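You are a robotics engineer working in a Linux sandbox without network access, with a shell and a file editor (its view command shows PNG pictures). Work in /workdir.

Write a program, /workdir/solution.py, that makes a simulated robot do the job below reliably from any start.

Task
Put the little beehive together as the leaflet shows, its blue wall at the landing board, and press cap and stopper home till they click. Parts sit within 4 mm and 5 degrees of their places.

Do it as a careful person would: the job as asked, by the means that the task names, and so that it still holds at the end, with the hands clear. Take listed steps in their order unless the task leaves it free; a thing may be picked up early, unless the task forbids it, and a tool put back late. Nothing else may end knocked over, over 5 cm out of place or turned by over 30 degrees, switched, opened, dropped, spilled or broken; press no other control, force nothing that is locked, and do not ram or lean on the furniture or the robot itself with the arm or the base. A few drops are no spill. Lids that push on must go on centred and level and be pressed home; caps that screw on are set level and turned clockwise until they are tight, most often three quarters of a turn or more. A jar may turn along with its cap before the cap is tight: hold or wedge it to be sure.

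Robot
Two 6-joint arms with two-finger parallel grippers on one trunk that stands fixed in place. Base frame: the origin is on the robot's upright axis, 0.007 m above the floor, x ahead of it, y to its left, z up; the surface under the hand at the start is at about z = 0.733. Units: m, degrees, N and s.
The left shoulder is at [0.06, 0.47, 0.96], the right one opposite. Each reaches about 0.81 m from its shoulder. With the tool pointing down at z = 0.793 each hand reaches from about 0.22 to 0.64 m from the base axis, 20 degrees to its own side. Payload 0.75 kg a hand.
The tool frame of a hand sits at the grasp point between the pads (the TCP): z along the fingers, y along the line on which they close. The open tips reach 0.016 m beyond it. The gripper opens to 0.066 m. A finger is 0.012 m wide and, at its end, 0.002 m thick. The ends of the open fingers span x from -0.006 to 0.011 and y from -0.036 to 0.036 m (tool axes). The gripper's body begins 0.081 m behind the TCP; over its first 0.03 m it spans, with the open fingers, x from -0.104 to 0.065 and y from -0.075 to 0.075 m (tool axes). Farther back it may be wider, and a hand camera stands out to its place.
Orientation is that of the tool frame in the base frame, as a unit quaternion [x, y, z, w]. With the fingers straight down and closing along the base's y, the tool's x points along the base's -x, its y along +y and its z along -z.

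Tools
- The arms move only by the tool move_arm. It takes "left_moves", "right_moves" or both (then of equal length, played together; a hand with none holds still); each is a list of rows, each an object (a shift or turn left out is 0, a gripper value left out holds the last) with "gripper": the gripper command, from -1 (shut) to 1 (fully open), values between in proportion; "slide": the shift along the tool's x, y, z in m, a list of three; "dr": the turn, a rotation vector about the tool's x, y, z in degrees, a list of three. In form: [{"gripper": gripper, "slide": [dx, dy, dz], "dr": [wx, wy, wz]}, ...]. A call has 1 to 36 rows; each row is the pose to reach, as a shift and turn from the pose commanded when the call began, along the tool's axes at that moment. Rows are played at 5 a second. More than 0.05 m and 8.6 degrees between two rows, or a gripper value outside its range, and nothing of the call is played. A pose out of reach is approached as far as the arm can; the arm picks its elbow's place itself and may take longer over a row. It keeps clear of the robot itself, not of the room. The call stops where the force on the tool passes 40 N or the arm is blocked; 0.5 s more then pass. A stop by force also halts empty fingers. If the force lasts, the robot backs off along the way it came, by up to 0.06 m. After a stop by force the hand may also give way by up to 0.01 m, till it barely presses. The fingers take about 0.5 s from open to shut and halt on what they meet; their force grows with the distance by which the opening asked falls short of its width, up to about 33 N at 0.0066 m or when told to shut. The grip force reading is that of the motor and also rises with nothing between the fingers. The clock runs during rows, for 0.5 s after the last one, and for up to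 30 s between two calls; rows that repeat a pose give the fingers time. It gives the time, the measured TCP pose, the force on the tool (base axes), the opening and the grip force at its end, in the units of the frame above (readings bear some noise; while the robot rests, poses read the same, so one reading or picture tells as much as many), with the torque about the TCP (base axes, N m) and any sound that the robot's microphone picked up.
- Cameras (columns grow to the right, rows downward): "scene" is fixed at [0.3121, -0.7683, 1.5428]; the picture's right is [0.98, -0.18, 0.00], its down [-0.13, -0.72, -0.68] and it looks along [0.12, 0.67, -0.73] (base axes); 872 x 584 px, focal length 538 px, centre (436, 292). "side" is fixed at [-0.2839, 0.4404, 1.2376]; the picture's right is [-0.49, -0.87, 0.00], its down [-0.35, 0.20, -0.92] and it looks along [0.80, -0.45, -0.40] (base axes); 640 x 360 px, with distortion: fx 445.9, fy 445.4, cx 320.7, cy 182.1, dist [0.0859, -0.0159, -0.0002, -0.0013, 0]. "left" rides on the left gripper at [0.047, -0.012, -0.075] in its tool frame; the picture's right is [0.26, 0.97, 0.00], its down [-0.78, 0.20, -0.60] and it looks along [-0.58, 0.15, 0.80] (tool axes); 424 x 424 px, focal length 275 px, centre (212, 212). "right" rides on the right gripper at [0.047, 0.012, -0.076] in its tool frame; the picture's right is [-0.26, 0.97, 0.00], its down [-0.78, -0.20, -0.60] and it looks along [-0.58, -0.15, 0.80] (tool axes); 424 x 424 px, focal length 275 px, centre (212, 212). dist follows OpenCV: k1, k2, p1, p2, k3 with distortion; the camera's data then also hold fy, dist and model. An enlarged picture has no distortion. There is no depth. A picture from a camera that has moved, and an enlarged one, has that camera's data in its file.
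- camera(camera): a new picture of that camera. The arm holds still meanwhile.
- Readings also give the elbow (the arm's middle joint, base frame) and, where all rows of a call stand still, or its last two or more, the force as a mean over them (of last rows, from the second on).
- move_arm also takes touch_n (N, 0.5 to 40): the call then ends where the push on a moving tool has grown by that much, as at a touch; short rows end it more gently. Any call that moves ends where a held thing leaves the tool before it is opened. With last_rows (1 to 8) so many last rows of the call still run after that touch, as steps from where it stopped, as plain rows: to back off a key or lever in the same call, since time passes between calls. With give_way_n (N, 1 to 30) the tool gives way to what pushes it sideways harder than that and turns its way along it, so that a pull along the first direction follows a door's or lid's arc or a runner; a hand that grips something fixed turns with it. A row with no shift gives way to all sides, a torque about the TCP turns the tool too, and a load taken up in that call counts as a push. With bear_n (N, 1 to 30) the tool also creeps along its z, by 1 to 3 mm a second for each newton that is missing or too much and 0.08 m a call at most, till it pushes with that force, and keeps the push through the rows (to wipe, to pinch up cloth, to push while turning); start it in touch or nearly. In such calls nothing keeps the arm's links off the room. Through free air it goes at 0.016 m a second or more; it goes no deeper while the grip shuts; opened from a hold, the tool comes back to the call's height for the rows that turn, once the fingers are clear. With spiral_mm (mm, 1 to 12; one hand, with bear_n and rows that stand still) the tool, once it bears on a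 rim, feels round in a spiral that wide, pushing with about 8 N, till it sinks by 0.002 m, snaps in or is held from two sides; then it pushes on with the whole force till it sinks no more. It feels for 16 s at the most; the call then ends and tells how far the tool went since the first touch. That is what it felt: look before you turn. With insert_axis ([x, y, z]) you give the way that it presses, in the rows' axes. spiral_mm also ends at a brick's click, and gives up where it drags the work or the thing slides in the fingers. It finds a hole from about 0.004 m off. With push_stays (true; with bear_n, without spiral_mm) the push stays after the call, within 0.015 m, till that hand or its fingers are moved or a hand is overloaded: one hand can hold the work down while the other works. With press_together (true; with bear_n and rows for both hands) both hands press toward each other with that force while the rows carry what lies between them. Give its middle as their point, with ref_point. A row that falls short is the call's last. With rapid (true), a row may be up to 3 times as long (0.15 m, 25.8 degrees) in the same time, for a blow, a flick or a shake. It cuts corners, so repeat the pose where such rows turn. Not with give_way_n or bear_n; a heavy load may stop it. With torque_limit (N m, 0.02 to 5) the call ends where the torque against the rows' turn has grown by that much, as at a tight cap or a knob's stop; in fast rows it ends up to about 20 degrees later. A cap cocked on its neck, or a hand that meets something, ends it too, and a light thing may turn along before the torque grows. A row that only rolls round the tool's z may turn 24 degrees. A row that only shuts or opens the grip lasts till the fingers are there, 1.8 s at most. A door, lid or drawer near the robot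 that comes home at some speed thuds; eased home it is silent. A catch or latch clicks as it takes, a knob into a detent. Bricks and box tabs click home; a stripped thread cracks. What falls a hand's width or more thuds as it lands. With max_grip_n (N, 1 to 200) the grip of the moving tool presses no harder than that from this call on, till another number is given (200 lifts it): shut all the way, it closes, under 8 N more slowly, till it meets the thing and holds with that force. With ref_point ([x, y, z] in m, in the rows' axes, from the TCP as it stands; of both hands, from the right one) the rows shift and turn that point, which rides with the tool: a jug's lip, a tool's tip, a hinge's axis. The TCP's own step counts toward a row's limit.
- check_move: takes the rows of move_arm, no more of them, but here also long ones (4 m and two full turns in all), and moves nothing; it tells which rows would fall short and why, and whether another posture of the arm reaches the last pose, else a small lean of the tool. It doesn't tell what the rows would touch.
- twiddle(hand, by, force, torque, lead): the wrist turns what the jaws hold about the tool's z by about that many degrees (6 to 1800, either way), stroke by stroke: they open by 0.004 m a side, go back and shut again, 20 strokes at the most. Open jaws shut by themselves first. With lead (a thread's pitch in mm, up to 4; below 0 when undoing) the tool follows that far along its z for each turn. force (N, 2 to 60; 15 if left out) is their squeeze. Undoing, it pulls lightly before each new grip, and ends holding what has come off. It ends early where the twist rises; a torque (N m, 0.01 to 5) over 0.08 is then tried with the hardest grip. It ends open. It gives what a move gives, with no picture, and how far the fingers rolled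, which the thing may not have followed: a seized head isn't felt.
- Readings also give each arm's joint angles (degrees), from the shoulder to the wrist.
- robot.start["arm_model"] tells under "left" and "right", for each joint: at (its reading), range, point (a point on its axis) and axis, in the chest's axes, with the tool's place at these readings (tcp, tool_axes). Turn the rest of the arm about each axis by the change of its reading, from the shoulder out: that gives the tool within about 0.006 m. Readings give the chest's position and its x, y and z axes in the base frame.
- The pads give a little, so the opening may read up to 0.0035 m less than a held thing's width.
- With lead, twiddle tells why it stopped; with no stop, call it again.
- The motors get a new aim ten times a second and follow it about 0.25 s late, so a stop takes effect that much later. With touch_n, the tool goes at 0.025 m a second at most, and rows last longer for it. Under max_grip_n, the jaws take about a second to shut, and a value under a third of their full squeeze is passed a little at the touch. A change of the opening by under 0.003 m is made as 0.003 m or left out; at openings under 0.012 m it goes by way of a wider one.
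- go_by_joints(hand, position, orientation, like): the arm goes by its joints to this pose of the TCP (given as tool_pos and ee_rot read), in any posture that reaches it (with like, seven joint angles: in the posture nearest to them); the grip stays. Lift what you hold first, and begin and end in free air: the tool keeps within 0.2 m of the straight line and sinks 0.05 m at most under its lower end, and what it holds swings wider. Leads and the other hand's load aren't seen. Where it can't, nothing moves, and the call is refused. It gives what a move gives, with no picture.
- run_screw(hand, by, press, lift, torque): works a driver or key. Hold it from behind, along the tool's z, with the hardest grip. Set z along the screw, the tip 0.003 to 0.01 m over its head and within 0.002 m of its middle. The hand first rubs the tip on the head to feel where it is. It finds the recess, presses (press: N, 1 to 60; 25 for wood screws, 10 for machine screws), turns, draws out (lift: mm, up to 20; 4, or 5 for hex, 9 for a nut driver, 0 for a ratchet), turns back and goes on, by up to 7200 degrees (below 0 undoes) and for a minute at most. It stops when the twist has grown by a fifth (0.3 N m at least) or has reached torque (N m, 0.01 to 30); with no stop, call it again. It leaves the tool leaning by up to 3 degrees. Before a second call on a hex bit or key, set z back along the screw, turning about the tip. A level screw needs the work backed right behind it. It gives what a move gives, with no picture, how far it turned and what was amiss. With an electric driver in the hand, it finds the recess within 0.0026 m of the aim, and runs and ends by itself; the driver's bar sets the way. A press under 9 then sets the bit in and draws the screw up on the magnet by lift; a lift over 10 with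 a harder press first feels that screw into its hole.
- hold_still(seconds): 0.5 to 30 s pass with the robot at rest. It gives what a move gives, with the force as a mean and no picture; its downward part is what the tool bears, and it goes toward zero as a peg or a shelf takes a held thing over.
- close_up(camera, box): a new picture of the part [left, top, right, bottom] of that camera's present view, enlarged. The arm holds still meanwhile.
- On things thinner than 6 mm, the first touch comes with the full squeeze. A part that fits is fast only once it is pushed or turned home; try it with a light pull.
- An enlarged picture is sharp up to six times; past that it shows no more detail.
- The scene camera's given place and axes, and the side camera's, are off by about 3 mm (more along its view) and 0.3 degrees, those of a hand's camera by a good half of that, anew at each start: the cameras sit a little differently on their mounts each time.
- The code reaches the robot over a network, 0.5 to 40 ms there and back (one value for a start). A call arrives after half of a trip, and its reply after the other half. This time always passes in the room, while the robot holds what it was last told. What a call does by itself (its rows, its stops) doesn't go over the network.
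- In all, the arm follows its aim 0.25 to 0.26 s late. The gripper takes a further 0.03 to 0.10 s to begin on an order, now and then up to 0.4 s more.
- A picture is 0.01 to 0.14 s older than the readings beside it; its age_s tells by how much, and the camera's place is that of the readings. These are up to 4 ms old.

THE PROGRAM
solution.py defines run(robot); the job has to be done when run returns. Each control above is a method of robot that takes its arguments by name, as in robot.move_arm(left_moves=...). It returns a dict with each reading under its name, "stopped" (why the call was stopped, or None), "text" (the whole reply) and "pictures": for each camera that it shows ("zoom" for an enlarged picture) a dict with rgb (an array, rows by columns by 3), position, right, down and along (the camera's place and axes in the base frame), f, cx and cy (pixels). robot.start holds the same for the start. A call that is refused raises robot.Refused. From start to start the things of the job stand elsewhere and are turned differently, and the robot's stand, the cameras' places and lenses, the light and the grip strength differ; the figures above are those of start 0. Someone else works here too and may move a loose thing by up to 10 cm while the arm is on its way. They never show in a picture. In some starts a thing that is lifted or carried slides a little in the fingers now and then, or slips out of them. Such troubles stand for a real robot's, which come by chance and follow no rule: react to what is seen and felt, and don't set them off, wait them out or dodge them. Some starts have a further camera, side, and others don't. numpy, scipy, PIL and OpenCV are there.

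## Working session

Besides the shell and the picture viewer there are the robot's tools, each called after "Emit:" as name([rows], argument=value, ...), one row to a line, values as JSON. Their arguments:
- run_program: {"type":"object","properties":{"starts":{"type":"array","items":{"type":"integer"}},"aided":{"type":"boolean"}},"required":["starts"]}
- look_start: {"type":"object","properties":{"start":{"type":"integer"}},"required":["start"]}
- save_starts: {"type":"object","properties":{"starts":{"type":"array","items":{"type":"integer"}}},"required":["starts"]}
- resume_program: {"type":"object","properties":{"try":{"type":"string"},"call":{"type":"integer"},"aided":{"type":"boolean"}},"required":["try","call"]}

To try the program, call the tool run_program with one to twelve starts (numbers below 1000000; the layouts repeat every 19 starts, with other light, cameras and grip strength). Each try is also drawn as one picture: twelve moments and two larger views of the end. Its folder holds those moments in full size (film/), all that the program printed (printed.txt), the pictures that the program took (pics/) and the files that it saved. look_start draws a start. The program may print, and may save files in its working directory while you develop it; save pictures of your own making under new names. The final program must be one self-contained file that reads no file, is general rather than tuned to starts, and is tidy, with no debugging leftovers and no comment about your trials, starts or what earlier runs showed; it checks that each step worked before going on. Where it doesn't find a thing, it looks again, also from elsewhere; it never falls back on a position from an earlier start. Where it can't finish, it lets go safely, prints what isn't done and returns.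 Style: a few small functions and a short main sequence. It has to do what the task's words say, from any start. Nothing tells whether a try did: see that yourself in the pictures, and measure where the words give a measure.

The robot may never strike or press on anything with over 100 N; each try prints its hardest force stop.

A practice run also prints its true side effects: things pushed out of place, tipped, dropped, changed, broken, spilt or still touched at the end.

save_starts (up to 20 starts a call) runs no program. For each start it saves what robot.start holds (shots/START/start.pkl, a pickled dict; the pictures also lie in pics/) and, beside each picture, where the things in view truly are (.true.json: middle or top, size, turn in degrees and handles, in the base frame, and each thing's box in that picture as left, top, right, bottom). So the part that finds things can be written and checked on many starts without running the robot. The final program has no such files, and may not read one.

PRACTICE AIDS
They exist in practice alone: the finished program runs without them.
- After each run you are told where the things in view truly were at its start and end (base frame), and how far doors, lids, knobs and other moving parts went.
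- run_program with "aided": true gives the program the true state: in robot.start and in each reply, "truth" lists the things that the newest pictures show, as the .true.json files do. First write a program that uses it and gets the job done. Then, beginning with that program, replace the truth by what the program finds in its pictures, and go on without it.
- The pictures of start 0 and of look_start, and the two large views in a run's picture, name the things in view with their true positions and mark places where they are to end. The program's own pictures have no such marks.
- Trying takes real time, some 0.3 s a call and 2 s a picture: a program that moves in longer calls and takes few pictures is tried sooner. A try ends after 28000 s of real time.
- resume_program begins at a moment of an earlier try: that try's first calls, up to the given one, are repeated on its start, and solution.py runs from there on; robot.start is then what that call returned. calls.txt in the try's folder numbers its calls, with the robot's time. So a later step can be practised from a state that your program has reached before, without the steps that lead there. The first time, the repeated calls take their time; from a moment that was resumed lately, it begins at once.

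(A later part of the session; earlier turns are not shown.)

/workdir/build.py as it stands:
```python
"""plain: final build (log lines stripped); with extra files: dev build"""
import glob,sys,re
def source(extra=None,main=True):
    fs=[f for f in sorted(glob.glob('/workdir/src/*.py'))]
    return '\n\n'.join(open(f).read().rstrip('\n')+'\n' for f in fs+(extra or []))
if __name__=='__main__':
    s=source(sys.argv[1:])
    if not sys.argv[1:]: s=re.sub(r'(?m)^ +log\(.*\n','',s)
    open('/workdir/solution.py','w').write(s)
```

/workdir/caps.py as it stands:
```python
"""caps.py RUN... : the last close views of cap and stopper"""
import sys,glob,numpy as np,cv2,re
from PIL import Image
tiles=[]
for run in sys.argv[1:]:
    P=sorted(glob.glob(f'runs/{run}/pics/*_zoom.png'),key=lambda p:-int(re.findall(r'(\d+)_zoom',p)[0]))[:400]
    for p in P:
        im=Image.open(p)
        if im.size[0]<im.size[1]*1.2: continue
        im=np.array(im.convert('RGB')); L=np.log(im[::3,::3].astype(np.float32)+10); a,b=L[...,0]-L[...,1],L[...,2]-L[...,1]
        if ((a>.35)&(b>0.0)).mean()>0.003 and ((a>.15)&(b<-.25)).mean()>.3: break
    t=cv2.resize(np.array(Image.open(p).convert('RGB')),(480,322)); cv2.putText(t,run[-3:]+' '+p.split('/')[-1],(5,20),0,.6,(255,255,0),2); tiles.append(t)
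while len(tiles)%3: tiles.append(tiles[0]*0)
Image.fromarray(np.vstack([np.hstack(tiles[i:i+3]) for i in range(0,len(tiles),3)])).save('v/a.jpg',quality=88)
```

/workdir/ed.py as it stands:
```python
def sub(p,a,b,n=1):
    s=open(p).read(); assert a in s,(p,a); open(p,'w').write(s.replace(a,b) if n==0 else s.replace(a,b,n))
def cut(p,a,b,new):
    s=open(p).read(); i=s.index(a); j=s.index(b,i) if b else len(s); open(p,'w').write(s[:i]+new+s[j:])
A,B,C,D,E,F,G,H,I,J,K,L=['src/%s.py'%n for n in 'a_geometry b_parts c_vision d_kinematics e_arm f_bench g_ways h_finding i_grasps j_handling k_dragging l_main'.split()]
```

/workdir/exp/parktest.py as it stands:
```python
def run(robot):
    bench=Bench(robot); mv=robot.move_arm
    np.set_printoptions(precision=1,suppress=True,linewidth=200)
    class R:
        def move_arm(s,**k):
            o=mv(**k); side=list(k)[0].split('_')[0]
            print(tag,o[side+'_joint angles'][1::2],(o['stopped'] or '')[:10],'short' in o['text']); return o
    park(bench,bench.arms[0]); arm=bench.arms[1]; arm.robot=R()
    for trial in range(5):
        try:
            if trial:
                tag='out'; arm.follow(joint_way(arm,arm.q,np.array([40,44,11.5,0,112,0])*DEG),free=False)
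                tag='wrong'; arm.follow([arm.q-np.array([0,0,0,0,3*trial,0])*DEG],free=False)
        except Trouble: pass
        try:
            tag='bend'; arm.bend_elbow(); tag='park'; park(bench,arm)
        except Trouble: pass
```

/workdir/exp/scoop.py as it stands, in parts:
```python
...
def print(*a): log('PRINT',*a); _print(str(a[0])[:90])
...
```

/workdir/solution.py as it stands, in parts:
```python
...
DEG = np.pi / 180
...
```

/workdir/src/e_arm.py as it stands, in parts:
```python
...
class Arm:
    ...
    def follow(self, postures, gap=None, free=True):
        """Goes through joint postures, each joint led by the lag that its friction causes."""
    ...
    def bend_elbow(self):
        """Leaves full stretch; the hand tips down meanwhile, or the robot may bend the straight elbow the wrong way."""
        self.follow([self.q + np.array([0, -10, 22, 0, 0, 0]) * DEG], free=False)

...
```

Emit:
run_program(starts=[210], aided=true)

```text
start 210: the program ran to its end; ended at 61 s after 17 calls; force stops 0; side effects: none; picture: runs/077_start210/film.png
truly, at the start (base frame, m): hive floor middle [0.597, 0.237, 0.816], turned -86.0 degrees; blue front wall middle [0.569, 0.512, 0.807], turned -70.0 degrees; white back wall middle [0.616, 0.529, 0.807], turned -70.0 degrees; end wall middle [0.526, 0.496, 0.807], turned -70.0 degrees; end wall middle [0.487, 0.482, 0.807], turned -70.0 degrees; yellow entrance slide middle [0.383, -0.024, 0.752], turned 63.0 degrees; green vent slide middle [0.479, 0.088, 0.752], turned -163.0 degrees; comb frame middle [0.299, 0.531, 0.797], turned -70.0 degrees; comb frame middle [0.314, 0.49, 0.797], turned -70.0 degrees; comb frame middle [0.329, 0.449, 0.797], turned -70.0 degrees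; comb frame middle [0.345, 0.407, 0.797], turned -70.0 degrees; black feeder middle [0.361, 0.363, 0.797], turned -70.0 degrees; sugar slab middle [0.377, 0.32, 0.793], turned -70.0 degrees; crown board middle [0.471, -0.195, 0.76], turned -97.0 degrees; queen cage middle [0.457, 0.179, 0.784], turned 165.0 degrees; hive roof middle [0.646, -0.07, 0.783], turned -77.0 degrees
truly, at the end (base frame, m): hive floor middle [0.597, 0.237, 0.816], turned -86.0 degrees; blue front wall middle [0.569, 0.512, 0.807], turned -70.0 degrees; white back wall middle [0.616, 0.529, 0.807], turned -70.0 degrees; end wall middle [0.526, 0.496, 0.807], turned -70.0 degrees; end wall middle [0.487, 0.482, 0.807], turned -70.0 degrees; yellow entrance slide middle [0.383, -0.024, 0.752], turned 63.0 degrees; green vent slide middle [0.479, 0.088, 0.752], turned -163.0 degrees; comb frame middle [0.299, 0.531, 0.797], turned -70.0 degrees; comb frame middle [0.314, 0.49, 0.797], turned -70.0 degrees; comb frame middle [0.329, 0.449, 0.797], turned -70.0 degrees; comb frame middle [0.345, 0.407, 0.797], turned -70.0 degrees; black feeder middle [0.361, 0.363, 0.797], turned -70.0 degrees; sugar slab middle [0.377, 0.32, 0.793], turned -70.0 degrees; crown board middle [0.471, -0.195, 0.76], turned -97.0 degrees; queen cage middle [0.457, 0.179, 0.784], turned 165.0 degrees; hive roof middle [0.646, -0.07, 0.783], turned -77.0 degrees
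bend [61.6, 9.0, 124.9] stopped in False
out [56.3, 8.9, 122.1] stopped in False
bend [42.0, 36.0, 118.3]  False
park [-15.2, 105.4, 68.8]  False
out [37.9, 23.7, 106.3]  False
wrong [34.3, 29.7, 96.5]  False
bend [22.9, 52.5, 95.2]  False
park [-13.6, 103.7, 70.2]  False
out [37.4, 24.7, 106.8]  False
wrong [35.1, 28.6, 96.3]  False
bend [24.0, 51.3, 95.8]  False
park [-13.0, 103.0, 71.5]  False
out [39.0, 22.5, 108.7]  False
wrong [36.2, 27.2, 94.9]  False
bend [24.4, 50.9, 94.7]  False
park [-13.0, 103.5, 71.5]  False
```

```bash
cd /workdir && cat > /tmp/e.py <<'E'
from ed import *
sub('src/e_arm.py','''the hand tips down meanwhile, or the robot may bend the straight elbow the wrong way."""
        self.follow([self.q + np.array([0, -10, 22, 0, 0, 0]) * DEG], free=False)''','''the hand tips down first, or the robot may bend the straight elbow the wrong way."""
        self.follow(self.q + np.array([(0, 0, 2, 0, 8, 0), (0, -1, 6, 0, 9, 0), (0, -10, 24, 0, 4, 0)]) * DEG, free=False)''')
sub('exp/parktest.py','range(5)','range(1)')
import build,re
open('solution.py','w').write(re.sub(r'(?m)^ +log\(.*\n','',build.source(['exp/parktest.py'])))
E
PYTHONPATH=$PYTHONPATH:/workdir python3 /tmp/e.py
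```

```text
(no output)
```

Emit:
run_program(starts=[210], aided=true)

```text
start 210: the program ran to its end; ended at 11 s after 3 calls; force stops 0; side effects: none; picture: runs/078_start210/film.png
truly, at the start (base frame, m): hive floor middle [0.597, 0.237, 0.816], turned -86.0 degrees; blue front wall middle [0.569, 0.512, 0.807], turned -70.0 degrees; white back wall middle [0.616, 0.529, 0.807], turned -70.0 degrees; end wall middle [0.526, 0.496, 0.807], turned -70.0 degrees; end wall middle [0.487, 0.482, 0.807], turned -70.0 degrees; yellow entrance slide middle [0.383, -0.024, 0.752], turned 63.0 degrees; green vent slide middle [0.479, 0.088, 0.752], turned -163.0 degrees; comb frame middle [0.299, 0.531, 0.797], turned -70.0 degrees; comb frame middle [0.314, 0.49, 0.797], turned -70.0 degrees; comb frame middle [0.329, 0.449, 0.797], turned -70.0 degrees; comb frame middle [0.345, 0.407, 0.797], turned -70.0 degrees; black feeder middle [0.361, 0.363, 0.797], turned -70.0 degrees; sugar slab middle [0.377, 0.32, 0.793], turned -70.0 degrees; crown board middle [0.471, -0.195, 0.76], turned -97.0 degrees; queen cage middle [0.457, 0.179, 0.784], turned 165.0 degrees; hive roof middle [0.646, -0.07, 0.783], turned -77.0 degrees
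truly, at the end (base frame, m): hive floor middle [0.597, 0.237, 0.816], turned -86.0 degrees; blue front wall middle [0.569, 0.512, 0.807], turned -70.0 degrees; white back wall middle [0.616, 0.529, 0.807], turned -70.0 degrees; end wall middle [0.526, 0.496, 0.807], turned -70.0 degrees; end wall middle [0.487, 0.482, 0.807], turned -70.0 degrees; yellow entrance slide middle [0.383, -0.024, 0.752], turned 63.0 degrees; green vent slide middle [0.479, 0.088, 0.752], turned -163.0 degrees; comb frame middle [0.299, 0.531, 0.797], turned -70.0 degrees; comb frame middle [0.314, 0.49, 0.797], turned -70.0 degrees; comb frame middle [0.329, 0.449, 0.797], turned -70.0 degrees; comb frame middle [0.345, 0.407, 0.797], turned -70.0 degrees; black feeder middle [0.361, 0.363, 0.797], turned -70.0 degrees; sugar slab middle [0.377, 0.32, 0.793], turned -70.0 degrees; crown board middle [0.471, -0.195, 0.76], turned -97.0 degrees; queen cage middle [0.457, 0.179, 0.784], turned 165.0 degrees; hive roof middle [0.646, -0.07, 0.783], turned -77.0 degrees
bend [45.2, 38.7, 115.4]  False
park [-13.8, 103.6, 71.7]  False
```

```bash
cd /workdir && export OMP_NUM_THREADS=1 OPENBLAS_NUM_THREADS=1; timeout 500 ./mk 2 5 2>&1 | tail -4; python3 build.py; cp solution.py old/final_079.py; mkdir -p old/src_ctx20; cp src/*.py old/src_ctx20/; diff old/final_070.py solution.py
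```

```text
missing []
missing []
842a843,846
>     def bend_elbow(self):
>         """Leaves full stretch; the hand tips down first, or the robot may bend the straight elbow the wrong way."""
>         self.follow(self.q + np.array([(0, 0, 2, 0, 8, 0), (0, -1, 6, 0, 9, 0), (0, -10, 24, 0, 4, 0)]) * DEG, free=False)
> 
1615c1619
<     bench.bodies, bench.lost = [], []
---
>     bench.bodies, bench.lost, groups = [], [], []
1619,1620c1623,1624
<         bench.lost.append([ground, *(Body(kind, SHAPES[kind], ground.T @ seat, ground) for kind, seat in STOCK.get(name, ()))])
<     searches = [Search(bench, group, fallen=False) for group in bench.lost]
---
>         groups.append([ground, *(Body(kind, SHAPES[kind], ground.T @ seat, ground) for kind, seat in STOCK.get(name, ()))])
>     searches = [Search(bench, group, fallen=False) for group in groups]
1621a1626,1627
>         if arm.q[2] < 20 * DEG:
>             arm.bend_elbow()
1630c1636
<     bench.lost = [group for group in bench.lost if group[0] not in bench.bodies]
---
>     bench.lost = [group for group in groups if group[0] not in bench.bodies]
```

Emit:
run_program(starts=[214,215,216,217,218,219])

```text
start 214: the program ran to its end; ended at 1487 s after 1749 calls; force stops 0; side effects: none; picture: runs/079_start214/film.png
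truly, at the start (base frame, m): hive floor middle [0.558, -0.158, 0.803], turned -77.0 degrees; blue front wall middle [0.617, 0.118, 0.794], turned -118.0 degrees; white back wall middle [0.661, 0.094, 0.794], turned -118.0 degrees; end wall middle [0.576, 0.14, 0.794], turned -118.0 degrees; end wall middle [0.539, 0.159, 0.794], turned -118.0 degrees; yellow entrance slide middle [0.372, -0.308, 0.745], turned -129.0 degrees; green vent slide middle [0.281, -0.12, 0.755], turned 62.0 degrees; comb frame middle [0.409, 0.275, 0.784], turned -102.0 degrees; comb frame middle [0.4, 0.232, 0.784], turned -102.0 degrees; comb frame middle [0.39, 0.189, 0.784], turned -102.0 degrees; comb frame middle [0.381, 0.146, 0.784], turned -102.0 degrees; black feeder middle [0.425, 0.36, 0.778], turned -136.0 degrees; sugar slab middle [0.362, 0.055, 0.78], turned -102.0 degrees; crown board middle [0.308, -0.55, 0.747], turned -94.0 degrees; queen cage middle [0.387, -0.169, 0.771], turned 110.0 degrees; hive roof middle [0.527, -0.515, 0.77], turned -110.0 degrees
truly, at the end (base frame, m): hive floor middle [0.432, -0.222, 0.803], turned -109.0 degrees; blue front wall middle [0.385, -0.205, 0.818], turned -109.0 degrees; white back wall middle [0.505, -0.246, 0.818], turned 71.0 degrees; end wall middle [0.477, -0.13, 0.818], turned -19.0 degrees; end wall middle [0.412, -0.322, 0.818], turned 161.0 degrees; yellow entrance slide middle [0.371, -0.201, 0.806], turned -109.0 degrees; green vent slide middle [0.518, -0.251, 0.806], turned 71.0 degrees; comb frame middle [0.469, -0.159, 0.818], turned -109.0 degrees; comb frame middle [0.433, -0.259, 0.818], turned -109.0 degrees; comb frame middle [0.456, -0.193, 0.818], turned -109.0 degrees; comb frame middle [0.445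, -0.226, 0.818], turned -109.0 degrees; black feeder middle [0.424, -0.292, 0.818], turned -109.0 degrees; sugar slab middle [0.422, -0.292, 0.818], turned 71.0 degrees; crown board middle [0.445, -0.226, 0.872], turned -109.0 degrees; queen cage middle [0.45, -0.21, 0.849], turned 52.0 degrees; hive roof middle [0.445, -0.227, 0.893], turned -109.0 degrees
stopped in row 7 (left hand): the held thing left the tool; the commanded pose is now the measured one
the fingers do not get round the feeder
The hive is put together.

start 215: the program ran to its end; ended at 1428 s after 1643 calls; force stops 0; side effects: none; picture: runs/079_start215/film.png
truly, at the start (base frame, m): hive floor middle [0.581, -0.172, 0.8], turned -14.0 degrees; blue front wall middle [0.649, 0.095, 0.791], turned -121.0 degrees; white back wall middle [0.692, 0.069, 0.791], turned -121.0 degrees; end wall middle [0.61, 0.119, 0.791], turned -121.0 degrees; end wall middle [0.574, 0.141, 0.791], turned -121.0 degrees; yellow entrance slide middle [0.331, -0.064, 0.736], turned 154.0 degrees; green vent slide middle [0.43, -0.068, 0.752], turned -95.0 degrees; comb frame middle [0.454, 0.29, 0.781], turned -105.0 degrees; comb frame middle [0.443, 0.248, 0.781], turned -105.0 degrees; comb frame middle [0.432, 0.205, 0.781], turned -105.0 degrees; comb frame middle [0.42, 0.163, 0.781], turned -105.0 degrees; black feeder middle [0.409, 0.117, 0.781], turned -105.0 degrees; sugar slab middle [0.397, 0.073, 0.777], turned -105.0 degrees; crown board middle [0.316, -0.466, 0.744], turned -105.0 degrees; queen cage middle [0.302, -0.189, 0.768], turned -14.0 degrees; hive roof middle [0.51, -0.503, 0.767], turned -94.0 degrees
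truly, at the end (base frame, m): hive floor middle [0.481, -0.277, 0.8], turned -1.0 degrees; blue front wall middle [0.481, -0.326, 0.815], turned -1.0 degrees; white back wall middle [0.482, -0.2, 0.815], turned 179.0 degrees; end wall middle [0.38, -0.262, 0.815], turned -91.0 degrees; end wall middle [0.582, -0.265, 0.815], turned 89.0 degrees; yellow entrance slide middle [0.48, -0.341, 0.803], turned -1.0 degrees; green vent slide middle [0.482, -0.185, 0.803], turned 179.0 degrees; comb frame middle [0.411, -0.263, 0.815], turned -1.0 degrees; comb frame middle [0.517, -0.263, 0.815], turned 179.0 degrees; comb frame middle [0.446, -0.263, 0.815], turned -1.0 degrees; comb frame middle [0.482, -0.262, 0.815], turned -1.0 degrees; black feeder middle [0.552, -0.263, 0.815], turned 179.0 degrees; sugar slab middle [0.552, -0.265, 0.815], turned 179.0 degrees; crown board middle [0.482, -0.263, 0.869], turned -1.0 degrees; queen cage middle [0.465, -0.262, 0.846], turned -56.0 degrees; hive roof middle [0.481, -0.264, 0.89], turned 180.0 degrees
the fingers missed the yellow slide
The hive is put together.

start 216: the program ran to its end; ended at 1393 s after 1750 calls; force stops 0; side effects: none; picture: runs/079_start216/film.png
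truly, at the start (base frame, m): hive floor middle [0.607, -0.083, 0.803], turned -87.0 degrees; blue front wall middle [0.604, 0.178, 0.794], turned -82.0 degrees; white back wall middle [0.653, 0.185, 0.794], turned -82.0 degrees; end wall middle [0.558, 0.172, 0.794], turned -82.0 degrees; end wall middle [0.517, 0.166, 0.794], turned -82.0 degrees; yellow entrance slide middle [0.383, 0.046, 0.738], turned -63.0 degrees; green vent slide middle [0.509, -0.2, 0.751], turned -143.0 degrees; comb frame middle [0.392, 0.35, 0.784], turned -82.0 degrees; comb frame middle [0.399, 0.306, 0.784], turned -82.0 degrees; comb frame middle [0.405, 0.263, 0.784], turned -82.0 degrees; comb frame middle [0.411, 0.219, 0.784], turned -82.0 degrees; black feeder middle [0.418, 0.173, 0.784], turned -82.0 degrees; sugar slab middle [0.425, 0.127, 0.779], turned -82.0 degrees; crown board middle [0.458, -0.413, 0.747], turned -80.0 degrees; queen cage middle [0.469, -0.102, 0.77], turned -143.0 degrees; hive roof middle [0.668, -0.403, 0.769], turned -75.0 degrees
truly, at the end (base frame, m): hive floor middle [0.481, -0.344, 0.803], turned -92.0 degrees; blue front wall middle [0.432, -0.341, 0.818], turned -92.0 degrees; white back wall middle [0.557, -0.346, 0.818], turned 88.0 degrees; end wall middle [0.499, -0.243, 0.818], turned -3.0 degrees; end wall middle [0.491, -0.445, 0.818], turned -2.0 degrees; yellow entrance slide middle [0.417, -0.341, 0.805], turned -92.0 degrees; green vent slide middle [0.572, -0.347, 0.805], turned 88.0 degrees; comb frame middle [0.493, -0.343, 0.818], turned -93.0 degrees; comb frame middle [0.497, -0.308, 0.818], turned -92.0 degrees; comb frame middle [0.494, -0.379, 0.818], turned -92.0 degrees; comb frame middle [0.497, -0.274, 0.818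], turned -93.0 degrees; black feeder middle [0.492, -0.413, 0.818], turned -93.0 degrees; sugar slab middle [0.491, -0.413, 0.817], turned -93.0 degrees; crown board middle [0.496, -0.343, 0.872], turned -92.0 degrees; queen cage middle [0.496, -0.325, 0.848], turned 169.0 degrees; hive roof middle [0.495, -0.343, 0.892], turned -92.0 degrees
the fingers do not get round the cage
The hive is put together.

start 217: the program ran to its end; ended at 911 s after 1007 calls; force stops 0; side effects: none; picture: runs/079_start217/film.png
truly, at the start (base frame, m): hive floor middle [0.577, -0.105, 0.798], turned -95.0 degrees; blue front wall middle [0.609, 0.183, 0.789], turned -93.0 degrees; white back wall middle [0.659, 0.18, 0.789], turned -93.0 degrees; end wall middle [0.563, 0.185, 0.789], turned -93.0 degrees; end wall middle [0.521, 0.187, 0.789], turned -93.0 degrees; yellow entrance slide middle [0.339, -0.209, 0.734], turned -158.0 degrees; green vent slide middle [0.304, -0.082, 0.734], turned -117.0 degrees; comb frame middle [0.37, 0.258, 0.779], turned -96.0 degrees; comb frame middle [0.365, 0.214, 0.779], turned -96.0 degrees; comb frame middle [0.36, 0.17, 0.779], turned -96.0 degrees; comb frame middle [0.356, 0.126, 0.779], turned -96.0 degrees; black feeder middle [0.35, 0.08, 0.779], turned -96.0 degrees; sugar slab middle [0.345, 0.034, 0.774], turned -96.0 degrees; crown board middle [0.376, -0.407, 0.742], turned -79.0 degrees; queen cage middle [0.424, -0.162, 0.765], turned -70.0 degrees; hive roof middle [0.603, -0.395, 0.764], turned -70.0 degrees
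truly, at the end (base frame, m): hive floor middle [0.49, -0.365, 0.798], turned -136.0 degrees; blue front wall middle [0.457, -0.329, 0.813], turned -136.0 degrees; white back wall middle [0.544, -0.419, 0.813], turned 44.0 degrees; end wall middle [0.573, -0.304, 0.813], turned 134.0 degrees; end wall middle [0.427, -0.444, 0.813], turned 134.0 degrees; yellow entrance slide middle [0.447, -0.318, 0.8], turned -136.0 degrees; green vent slide middle [0.553, -0.43, 0.8], turned 44.0 degrees; comb frame middle [0.37, 0.258, 0.779], turned -96.0 degrees; comb frame middle [0.365, 0.214, 0.779], turned -96.0 degrees; comb frame middle [0.36, 0.17, 0.779], turned -96.0 degrees; comb frame middle [0.356, 0.126, 0.779], turned -96.0 degrees; black feeder middle [0.451, -0.423, 0.813], turned 44.0 degrees; sugar slab middle [0.434, -0.048, 0.751], turned -167.0 degrees; crown board middle [0.447, -0.633, 0.742], turned -33.0 degrees; queen cage middle [0.424, -0.162, 0.765], turned -70.0 degrees; hive roof middle [0.686, -0.567, 0.764], turned -40.0 degrees
the fingers do not get round the slab
stopped in row 11 (right hand): the held thing left the tool; the commanded pose is now the measured one
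the slab is out of reach
the slab is out of reach
the slab is out of reach
the slab is out of reach
the slab is out of reach
the slab is out of reach
the slab is out of reach
the slab is out of reach
the slab is out of reach
the slab is out of reach
Not fitted: slab, frame, frame, frame, frame, crown board, cage, stopper, cap, roof

start 218: the program ran to its end; ended at 1138 s after 1399 calls; force stops 0; side effects: none; picture: runs/079_start218/film.png
truly, at the start (base frame, m): hive floor middle [0.52, -0.213, 0.806], turned -109.0 degrees; blue front wall middle [0.621, 0.024, 0.797], turned -109.0 degrees; white back wall middle [0.669, 0.007, 0.797], turned -109.0 degrees; end wall middle [0.578, 0.039, 0.797], turned -109.0 degrees; end wall middle [0.538, 0.052, 0.797], turned -109.0 degrees; yellow entrance slide middle [0.381, -0.17, 0.742], turned -24.0 degrees; green vent slide middle [0.353, -0.349, 0.742], turned 48.0 degrees; comb frame middle [0.423, 0.198, 0.787], turned -101.0 degrees; comb frame middle [0.415, 0.155, 0.787], turned -101.0 degrees; comb frame middle [0.406, 0.112, 0.787], turned -101.0 degrees; comb frame middle [0.398, 0.069, 0.787], turned -101.0 degrees; black feeder middle [0.665, 0.212, 0.781], turned 108.0 degrees; sugar slab middle [0.38, -0.022, 0.782], turned -101.0 degrees; crown board middle [0.284, -0.443, 0.75], turned -102.0 degrees; queen cage middle [0.25, -0.167, 0.773], turned 6.0 degrees; hive roof middle [0.502, -0.495, 0.772], turned -100.0 degrees
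truly, at the end (base frame, m): hive floor middle [0.451, -0.226, 0.806], turned -87.0 degrees; blue front wall middle [0.402, -0.228, 0.821], turned -87.0 degrees; white back wall middle [0.527, -0.221, 0.821], turned 93.0 degrees; end wall middle [0.459, -0.124, 0.821], turned -177.0 degrees; end wall middle [0.47, -0.326, 0.821], turned -177.0 degrees; yellow entrance slide middle [0.387, -0.228, 0.808], turned -87.0 degrees; green vent slide middle [0.542, -0.22, 0.808], turned 93.0 degrees; comb frame middle [0.461, -0.155, 0.821], turned -87.0 degrees; comb frame middle [0.468, -0.259, 0.821], turned -87.0 degrees; comb frame middle [0.462, -0.189, 0.821], turned -87.0 degrees; comb frame middle [0.464, -0.225, 0.821], turned 93.0 degrees; black feeder middle [0.469, -0.294, 0.821], turned 93.0 degrees; sugar slab middle [0.47, -0.295, 0.82], turned -87.0 degrees; crown board middle [0.465, -0.225, 0.875], turned -87.0 degrees; queen cage middle [0.463, -0.208, 0.851], turned -8.0 degrees; hive roof middle [0.464, -0.226, 0.895], turned -87.0 degrees
The hive is put together.

start 219: the program ran to its end; ended at 1298 s after 1539 calls; force stops 0; side effects: none; picture: runs/079_start219/film.png
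truly, at the start (base frame, m): hive floor middle [0.581, -0.206, 0.807], turned 81.0 degrees; blue front wall middle [0.632, 0.101, 0.798], turned -100.0 degrees; white back wall middle [0.681, 0.092, 0.798], turned -100.0 degrees; end wall middle [0.587, 0.108, 0.798], turned -100.0 degrees; end wall middle [0.545, 0.116, 0.798], turned -100.0 degrees; yellow entrance slide middle [0.35, -0.243, 0.758], turned 92.0 degrees; green vent slide middle [0.435, -0.035, 0.743], turned 50.0 degrees; comb frame middle [0.414, 0.263, 0.788], turned -84.0 degrees; comb frame middle [0.419, 0.22, 0.788], turned -84.0 degrees; comb frame middle [0.424, 0.176, 0.788], turned -84.0 degrees; comb frame middle [0.429, 0.132, 0.788], turned -84.0 degrees; black feeder middle [0.434, 0.085, 0.788], turned -84.0 degrees; sugar slab middle [0.439, 0.04, 0.783], turned -84.0 degrees; crown board middle [0.425, -0.481, 0.751], turned -111.0 degrees; queen cage middle [0.423, -0.292, 0.774], turned 41.0 degrees; hive roof middle [0.623, -0.498, 0.773], turned -89.0 degrees
truly, at the end (base frame, m): hive floor middle [0.516, -0.243, 0.807], turned 89.0 degrees; blue front wall middle [0.566, -0.245, 0.822], turned 89.0 degrees; white back wall middle [0.439, -0.241, 0.822], turned -91.0 degrees; end wall middle [0.5, -0.343, 0.822], turned -1.0 degrees; end wall middle [0.505, -0.142, 0.822], turned 179.0 degrees; yellow entrance slide middle [0.58, -0.245, 0.809], turned 89.0 degrees; green vent slide middle [0.425, -0.241, 0.809], turned -91.0 degrees; comb frame middle [0.504, -0.242, 0.822], turned -91.0 degrees; comb frame middle [0.502, -0.277, 0.822], turned -92.0 degrees; comb frame middle [0.505, -0.207, 0.822], turned -92.0 degrees; comb frame middle [0.5, -0.312, 0.822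], turned -92.0 degrees; black feeder middle [0.505, -0.173, 0.822], turned -92.0 degrees; sugar slab middle [0.505, -0.173, 0.821], turned -92.0 degrees; crown board middle [0.502, -0.243, 0.876], turned 89.0 degrees; queen cage middle [0.502, -0.26, 0.852], turned 116.0 degrees; hive roof middle [0.503, -0.243, 0.896], turned 88.0 degrees
the fingers do not get round the end wall
The hive is put together.
```

```bash
cd /workdir; python3 - <<'E'
import glob,os
fs=sorted(int(os.path.basename(f).split('_')[0]) for f in glob.glob('runs/079_start217/pics/*.png')); print(fs[-1])
E
awk '$1>=800 && $4=="move_arm" {printf "%s@%s ", $1,$2}' runs/079_start217/calls.txt; cat src/k_flat.py; sed -n 1,203p src/i_grasps.py
```

```text
1060
802@631.9 803@633.0 804@635.0 815@645.7 816@648.1 820@649.5 821@650.2 822@651.7 826@653.9 830@655.2 831@656.0 832@657.3 836@658.9 840@660.6 841@661.9 848@666.0 849@671.6 855@673.3 860@674.9 861@675.6 862@676.4 863@677.1 864@677.8 865@678.9 866@680.3 867@683.7 868@689.7 879@704.1 884@705.8 889@707.4 890@708.3 891@709.0 892@709.7 893@710.9 894@712.8 902@714.9 903@718.1 904@719.0 905@720.1 906@721.5 907@725.6 914@735.2 917@748.8 918@756.4 925@775.1 # ---------------------------------------------------------------- parts that the fingers cannot get round

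SHIFTS = [shift(*turn("z", angle)[:3, 0] * length) for length in (25, 45, 70, 110) for angle in range(0, 360, 18)]


def shifting_cost(bench, part, step, start=np.eye(4)):
    """The cost of shifting a part over the mat; infinite where something is in the way."""
    way, whole = np.array([start @ part.T, *line(start @ part.T, step @ part.T, 5, 5)]), part.shape.balls
    core = whole if part.name in HEFT else (whole + 3 * np.r_[part.shape.middle, 0]) / 4  # a light part finds its way round corners
    spares = [room(placed(way, balls), bench.resting(part), 5 * MM) / MM for balls in (whole, core)]
    rubbed, blocked = [spare[0] - spare.min() for spare in spares]
    free = blocked < 1 and bench.mat_room()[cells(apply(way[-1], part.shape.middle))] > 15
    return 10 * np.linalg.norm(step[:3, 3]) + rubbed / 4 if free else np.inf


def clearing_steps(bench, part):
    """The shifts over the mat after which a part is much easier to pick up, the best ones first."""
    found = [(cost + later_pick_cost(bench, Body(part.name, part.shape, step @ part.T), bench.floor.T), step)
             for step in SHIFTS if np.isfinite(cost := shifting_cost(bench, part, step))]
    worth = least_pick_cost(bench, part) - PULL_COST / bench.urgency
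    return [step for cost, step in sorted(found, key=first)[:10] if cost < worth]


def best_hand(bench, part, points, hands, gap):
    """The cost, the arm and the best of some tool poses, given about the point of touch, for passing these points."""
    tools = np.array([pose(point) @ hands for point in points])
    costs = np.array([tightness(bench, arm, part, tools, np.full(len(hands), gap)) for arm in bench.arms])
    costs += 12 * (1 + hands[:, 2, 2]) + bench.random.random(len(hands))
    return costs.min(), bench.arms[costs.min(1).argmin()], hands[costs.min(0).argmin()]


def look_after(bench, arm, part, guesses):
    """Takes the fingers off a part that they have shoved, and looks where it has got to."""
    part.T = guesses[0]
    arm.glide(shift(z=30) @ arm.T, 6)
    for _ in outlooks_on(bench, [part.middle]):
        locate(bench, part, guesses)


def draw_along(bench, part, steps):
    """Presses on a flat part and draws it over the mat by the first of these steps that a hand can make; tells whether it did."""
    hands = hand_attitudes(range(0, 51, 10), 20) @ shift(*-PINCH)
    for step in steps:
        course = unit(step[:3, 3])
        rim = 1 / np.abs(course @ part.T[:3, :3] / (part.shape.high - part.shape.middle)).max()
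        for aside in np.outer((max(part.shape.radius - 0.1, 0), 0.5 * rim, 0.85 * rim), course):
            top = top_of(part, aside)
            cost, arm, hand = best_hand(bench, part, (top + 30 * MM * UP, top, apply(step, top)), hands, 0)
            if np.isfinite(cost):
                park(bench, bench.other(arm))
                touch_top(bench, arm, part, hand[:3, :3], aside)
                arm.haul([step @ arm.T], (7 + 3.5 * HEFT.get(part.name, 0)) * (0.3 * course - UP))
                turned = pivots(apply(arm.T, PINCH * MM), (0, -12, 12, -25, 25)) @ step @ part.T
                look_after(bench, arm, part, [*turned, *line(step @ part.T, part.T, 12, 5)])
                return True
    return False


def sides_of(shape):
    """Frames along the foot of a shape's four sides, each with its x pointing inward."""
    for side in ways(4, pose(shape.middle * [1, 1, 0])):
        depth, width = np.abs((shape.high - shape.middle) @ side[:3, :2]) / MM
        yield from (side @ shift(-depth, along) for along in np.linspace(40 - width, width - 40, 5))


class Tipping:
    """How a plate that lies flat is pushed against the side of a heavy thing by the pad of one finger, and stood up there."""

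    ANGLES = (0, 0, 0, *range(0, 91, 5))
    LEAD = np.interp(ANGLES, (0, 30, 55, 90), (2, 12, 12, 6)) * MM  # of the finger, as the stop may give way

    def __init__(self, part, stop, side):
        self.part, self.stop, self.side, foot = part, stop, side, stop.T @ side
        squared = pose(rotation=max(QUARTER_TURNS, key=lambda R: np.vdot(foot[:3, :3] @ R, part.T[:3, :3])))
        length, width, thickness = np.abs(apply(squared, part.shape.high - part.shape.low)) / MM
        self.skew, (ahead, aside, _) = apart(part.T, foot @ squared)[1], apply(inv(foot), part.middle) / MM
        missing = -np.array([ahead + length / 2 + 9 + 0.6 * self.skew, aside, 0]) * MM
        self.far = np.linalg.norm(missing) > 22 * MM or ahead + length / 2 > 4
        self.step = pose(foot[:3, :3] @ missing * self.far)
        hinges = np.array([foot @ shift(-thickness * np.sin(angle * DEG), aside * (not self.far)) @ turn("y", angle) for angle in self.ANGLES])
        self.poses = hinges @ shift(-length / 2, 0, thickness / 2) @ squared @ pose(-part.shape.middle)
        rim = shift(-length, (self.skew > 12) * np.sign(offset(foot @ squared, part.T)[5]) * width / 3)  # the lagging end, if askew
        self.rims = [pose(lead * foot[:3, 0]) for lead in self.LEAD] @ hinges @ rim  # where the finger is, pushing along x
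        self.behind = apply(part.T @ inv(self.poses[0]) @ self.rims[0], (-13 * MM, 0, 0))
        self.behind[2] = foot[2, 3] + 2 * MM

    def hand(self, bench):
        hands = [pose(rotation=self.rims[0, :3, :3]) @ turn("z", yaw) @ turn("y", 180 - lean) @ turn("x", sway) @ turn("z", 90 * s)
                 @ shift(y=29 * s) @ shift(*-PINCH)
                 for yaw, lean, sway, s in itertools.product((-12, 0, 12), (18, 24), (-12, 0, 12), (-1, 1))]
        start, tips = apply(self.step, self.behind), self.rims[9::3, :3, 3] - 7 * MM * UP
        return best_hand(bench, self.part, [start + 30 * MM * UP, start, *tips, tips[-1] + 35 * MM * UP], np.array(hands), 56)

    def cost(self, bench):
        if room(placed(self.poses[3::3], self.part.shape.balls), [TRUNK, *bench.resting(self.part, self.stop)]).min() < 3 * MM:
            return np.inf
        upright = Body(self.part.name, self.part.shape, self.poses[-1])
        return self.far + (self.skew / 20) ** 2 + self.hand(bench)[0] + later_pick_cost(bench, upright, bench.floor.T)


def choose_tipping(bench, part):
    """The best place to stand a plate up, and the next shift on the way there."""
    plans = [Tipping(part, stop, side) for stop in bench.resting() if stop.name.endswith(("rack", "roof")) for side in sides_of(stop.shape)]
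    change = np.random.default_rng(bench.urgency).uniform(0, 4 * np.log(bench.urgency), len(plans))  # after a failure, another place
    plans = [(cost, plan) for cost, plan in zip([plan.cost(bench) for plan in plans] + change, plans) if np.isfinite(cost)]
    routes = [(cost + shifting_cost(bench, part, plan.step), plan, plan.step) for cost, plan in plans]
    if all(route[0] > 15 for route in routes):
        routes += [(cost + 2 + leg + shifting_cost(bench, part, plan.step, via), plan, via)
                   for via in SHIFTS[40::2] if np.isfinite(leg := shifting_cost(bench, part, via)) for cost, plan in plans if plan.far]
    return min([(np.inf, None, None), *routes], key=first)[1:]


def stand_up(bench, part):
    """Takes the next step toward standing a plate on its edge: draws it near, squares it, or tips it up; tells whether it did."""
    plan, step = choose_tipping(bench, part)
    if not plan or plan.far:
        return bool(plan) and draw_along(bench, part, [step])
    _, arm, hand = plan.hand(bench)
    park(bench, bench.other(arm))
    travel(bench, arm, pose(plan.behind + 25 * MM * UP) @ hand, 56)
    confirm(bench, part, scale=2)
    plan = Tipping(part, plan.stop, plan.side)
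    if not plan.far:
        arm.glide(pose(plan.behind + 20 * MM * UP) @ hand)
        arm.glide(pose(plan.behind) @ hand, 6, free=False)
        arm.settle(pose(plan.behind) @ hand, [inv(hand)[:3, 3]], (3, 3, 1), 4, free=False)
        rims = plan.rims[:4] if plan.skew > 12 else plan.rims
        arm.haul([pose(tip) @ hand for tip in rims[:, :3, 3]], 2.5 * rims[:, :3, 0], step=10)
        look_after(bench, arm, part, [plan.poses[len(rims) - 1], *line(part.T, plan.poses[0], 8, 6)])
        log('   TIPPED', len(rims), plan.stop.name, offset(plan.poses[len(rims) - 1], part.T) * SC, 'lean', hand[:3, 2] @ rims[0, :3, :3], 'x', hand[:3, 0] @ rims[0, :3, :3])
    return True


def bring_part(bench, part):
    """Gets a part to where it can be picked up."""
    ground = part.base or part
    for _ in range(5):
        if ground not in bench.arms and ground.name in ("wall rack", "roof"):
            bring(bench, picking_goal(bench, ground, bench.floor.T))
        if part.base or least_pick_cost(bench, part) * bench.urgency < 8:
            break
        flat_plate = part.name in ("end wall", "slab") and np.ptp(part.corners[:, 2]) < 60 * MM
        if not (stand_up(bench, part) if flat_plate else draw_along(bench, part, clearing_steps(bench, part))):
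            break
# ---------------------------------------------------------------- choosing grasps

LIFT, HOVER = 24, 12
HAND_OVER_COST = 3.0
CLOSING = {"x": [turn("z", 90)], "y": [np.eye(4)], "z": [turn("x", 90)], "round": [turn("z", a) for a in range(0, 180, 30)]}


class Grasps:
    """All the ways to pinch a shape: tool poses in its frame, with the widths between the fingers."""

    def __init__(self, name):
        options = [(shift(*point) @ axes, turn("y", tilt) @ turn("z", flip) @ shift(*-PINCH), width, price)
                   for pinches, price in ((PINCHES, 0), (SHALLOW_PINCHES, 4))
                   for axis, width, points in pinches.get(name, ()) for point in points for axes in CLOSING[axis]
                   for tilt in range(0, 360, 15) for flip in (0, 180)]
        at, tool, width, price = map(np.array, zip(*options))
        self.model = Body(name, SHAPES[name], np.eye(4))
        free = self.fits(at @ tool, width)
        self.at, self.tool, self.width, self.price = at[free], tool[free], width[free], price[free]
        self.T = self.at @ self.tool

    def fits(self, tools, widths):
        return room(placed(tools, hand_balls(widths + 4)), [self.model]) > 0.4 * MM

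    def askew(self, degrees):
        """The same grasps with the fingers leaning against the faces that they pinch."""
        tools = self.tool.copy()
        tools[:, 1, 3] -= 6 * MM * tools[:, 2, 2] * np.sin(degrees * DEG)
        return self.at @ turn("x", degrees) @ tools

    @functools.cache
    def spans(self, degrees):
        """The widths that leaning fingers have to get round; infinite where they would reach too deep."""
        spans = np.full(len(self.T), np.inf)
        for extra in range(15, -1, -3):
            spans = np.where(self.fits(self.askew(degrees), self.width + extra), self.width + extra, spans)
        return np.where((self.width > 0) | (degrees == 0), spans, np.inf)

    def beside(self, hold, width):
        """The cost of each grasp as a second one, while another hand has this hold."""
        coarse = np.r_[0, 1, 5, 8, 11, 13:22, 22, 23, 27, 30, 33, 35:len(hand_balls(0))]
        if not hasattr(self, "balls"):
            self.balls = placed(self.T, hand_balls(self.width + 12)[:, coarse]).astype(np.float32)
        gap = room_between(placed(hold, hand_balls(width + 12)[coarse]).astype(np.float32), self.balls) / MM
        facing = np.maximum(-self.T[:, :3, 2] @ hold[:3, 2], 0)
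        return np.where(gap > 6, (np.maximum(18 - gap, 0) / 9) ** 2 + 2 * facing ** 2 + self.price, np.inf)

    def slippage_cost(self, hold):
        """The cost of a hold for having crept away from the places that are good to pinch."""
        away = np.linalg.norm(self.at[:, :3, 3] - apply(hold, PINCH * MM), axis=1).min() / MM
        return min(0.5 * max(away - 3, 0) ** 2, 12)

    def pairs(self):
        return np.array([self.beside(T, width) for T, width in zip(self.T, self.width)])


grasps_of = functools.cache(Grasps)


def twist_cost(part, holds, tools):
    """How hard its weight twists a part between the fingers."""
    lever = (inv(holds) @ np.r_[part.shape.centre, 1])[..., :3] - PINCH * MM
    torque = np.cross(lever, tools[..., 2, :3]) * HEFT.get(part.name, 0.15)
    return ((torque / [0.12, 0.05, 0.12]) ** 2).sum(-1)


def miss_cost(part):
    """The cost of each grasp for being like one that has failed on this part."""
    holds = grasps_of(part.name).T
    return sum(5 * np.exp(-(((holds - miss) * [1.5, 1.5, 1.5, 40]) ** 2).sum((1, 2))) for miss in part.misses)


def nearness_cost(balls, bodies):
    """The cost of each set of balls for coming near the bodies."""
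    spare = room(balls * [1, 1, 1, 1.1], bodies, 8 * MM) / MM
    return np.where(spare > -1.5, ((8 - spare) / 4.5) ** 2, np.inf)


def tightness(bench, arm, part, tools, gaps, lifted=False):
    """The cost of stacks of tool poses (way point, grasp): for strain, and for coming near other things."""
    q = backward(arm.shoulder, tools)
    cost = strain(q).max(0) + np.where(np.ptp(q, axis=0).max(1) < 80 * DEG, 0, np.inf)
    k = np.nonzero(np.isfinite(cost))[0]
    if len(k):
        cost[k] += burden(arm.shoulder, q[:, k], lifted * HEFT.get(part.name, 0)).max(0)
        hands = hand_balls(gaps[k])
        balls = np.array([arm_balls(arm.shoulder, postures[k], hands) for postures in q])
        cost[k] += (nearness_cost(balls, bench.obstacles(part)) + np.interp(bench.overhang(balls), (0.02, 0.1), (0, 2))).max(0)
    return cost


def leans(part):
    """By how much the fingers may lean against the faces that they pinch, each with its cost."""
    if racked(part):  # a wall that is cocked in its pocket would lift the rack along
        return [(degrees, (degrees / 10) ** 2) for degrees in sorted(range(-21, 22, 3), key=abs) if abs(lean_of(part) + degrees) < 10.5]
    most = 35 if part.name in ("wall rack", "roof") else 10 if part.T[2, 2] > 0.99 else 25
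    return [(degrees, (degrees / 8) ** 2) for degrees in sorted(range(-most, most + 1, 5), key=abs)]


def pick_costs(bench, arm, part, lift=LIFT, options=None):
    """For each grasp the cost of taking the part with it, and by how much the fingers have to lean."""
    grasps = grasps_of(part.name)
    cost, lean = np.full(len(grasps.T), np.inf), np.zeros(len(grasps.T))
    for degrees, price in options or leans(part):
        k = np.nonzero((cost > price + 2) & (grasps.spans(degrees) < 60))[0]
        tools = part.T @ grasps.askew(degrees)[k]
        way = np.array([tools, tools @ shift(z=-20), tools @ shift(z=-50), shift(z=lift) @ tools])
        new = tightness(bench, arm, part, way, grasps.spans(degrees)[k] + 8, lift > 0) + price
        new += twist_cost(part, grasps.T[k], tools) * (lift > 0) + 0.5 * (1 + tools[:, 2, 2])
        lean[k], cost[k] = np.where(new < cost[k], degrees, lean[k]), np.minimum(new, cost[k])
    return cost + grasps.price + miss_cost(part), lean


def least_pick_cost(bench, part):
    return min(pick_costs(bench, arm, part)[0].min() for arm in bench.arms)


def face_arms(bench, part):
    """Takes a round part that is hard to get at as turned the way that suits its grasps best."""
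    if PINCHES[part.name][0][0] == "round" and not part.base and least_pick_cost(bench, part) > 3:
        found = []
        for part.T in [part.T @ turn("z", degrees) for degrees in range(0, 90, 6)]:
            found.append((least_pick_cost(bench, part), part.T))
        part.T = min(found, key=first)[1]


def slant_cost(part, holds, seat):
    """How ill these holds suit pushing the part straight down into its seat."""
    tools = seat @ holds
    aside = (tools @ np.r_[PINCH * MM, 1])[:, :2] - apply(seat, part.shape.middle)[:2]
    blind = ("slide" in part.name) & ((holds @ np.r_[LENS * MM, 1])[:, 1] > -20 * MM)  # the wall would hide the rails
    return 6 * (1 + tools[:, 2, 2]) + (aside ** 2).sum(1) / (25 * MM) ** 2 + twist_cost(part, holds, tools) + 7 * blind


def place_costs(bench, arm, part, place, holds, widths):
    """For each hold the cost of setting the part in its place, and the best of the place's equal seats."""
    costs = []
    for seat in place.poses():
        tools = shift(z=place.drop) @ seat @ holds
        cost = slant_cost(part, holds, seat) * (1 if place.base else 0.2)
        k = np.nonzero(cost < 12)[0]
        rise = place.entry - place.drop
        way = np.array([tools, tools @ shift(z=-30), shift(z=rise / 2) @ tools, shift(z=rise + HOVER) @ tools,
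                        shift(z=place.entry + HOVER) @ seat @ place.stand_off @ holds])
        cost[cost >= 12] = np.inf
        cost[k] += tightness(bench, arm, part, way[:, k], widths[k] + 5, True)
        costs.append(cost)
    return np.min(costs, 0), np.argmin(costs, 0)


def onward_costs(bench, part, place, hand_overs):
    """For each arm and grasp the cost of getting the part to its place with at most so many hand-overs."""
    grasps = grasps_of(part.name)
    direct = {arm: place_costs(bench, arm, part, place, grasps.T, grasps.width)[0] for arm in bench.arms}
    costs = direct
    for _ in range(hand_overs):
        costs = {arm: np.minimum(direct[arm], HAND_OVER_COST + (grasps.pairs + costs[bench.other(arm)]).min(1))
                 for arm in bench.arms}
    return costs


def hand_attitudes(tilts, step):
    """Attitudes of a tool that leans from straight down by these angles, to all sides and rolled all round."""
    return np.array([turn("z", yaw) @ turn("y", 180 - tilt) @ turn("z", roll - yaw)
                     for tilt in tilts for yaw in range(0, 360, step if tilt else 360) for roll in range(0, 360, step)])


@functools.cache
def meeting_poses():
    """Poses of a tool between the shoulders, high over the table."""
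    attitudes = hand_attitudes((0, 22, 45, 68, 90), 30)
    return np.vstack([pose(position) @ attitudes for position in grid((0.33, 0.42, 0.5), (-0.1, 0, 0.1), (0.98, 1.08))])


def plan_meeting(bench, giver, onward):
    """The taker's best grasp for a hand-over, with the pose at which the giver holds the part out."""
    part, taker = giver.held, bench.other(giver)
    grasps, best = grasps_of(part.name), (np.inf, None, None)
    giving = strain(backward(giver.shoulder, meeting_poses())) + twist_cost(part, giver.hold, meeting_poses())
    middles = meeting_poses() @ inv(giver.hold) @ np.r_[part.shape.middle, 1]
    giving += np.interp(bench.mat_room()[cells(middles)], (0, 80), (2.5, 0)) + 3 * np.maximum(middles[:, 2] - 0.9, 0)
    tools, giving = meeting_poses()[giving < 6], giving[giving < 6]
    costs = grasps.beside(giver.hold, giver.gap) + onward + miss_cost(part)
    for k in np.argsort(costs)[:40]:
        if costs[k] + 0.5 >= best[0]:
            break
        takes = tools @ inv(giver.hold) @ grasps.T[k]
        q = backward(taker.shoulder, np.array([takes, takes @ shift(z=-55)]))
        total = costs[k] + giving + strain(q).max(0) + twist_cost(part, grasps.T[k], takes)
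        total += 0.3 * strain(backward(giver.shoulder, tools @ shift(z=-45))) + 99 * (np.ptp(q, axis=0).max(1) > 1)
        few = np.argsort(total)[:12]
        a = giver.balls(backward(giver.shoulder, tools[few]))
        b = taker.balls(q[0, few], grasps.width[k])
        free = (room(np.hstack([a, b]), bench.obstacles()) > 0.03) & (room_between(a[:, -12:], b[:, -12:]) > 0.03)
        for j in few[free][:1]:
            best = min(best, (total[j], k, tools[j]), key=first)
    if best[0] > 90:
        part.misses.append(giver.hold)
        raise Trouble(f"the {part.name} cannot be passed to the other hand")
    return best[1:]
```

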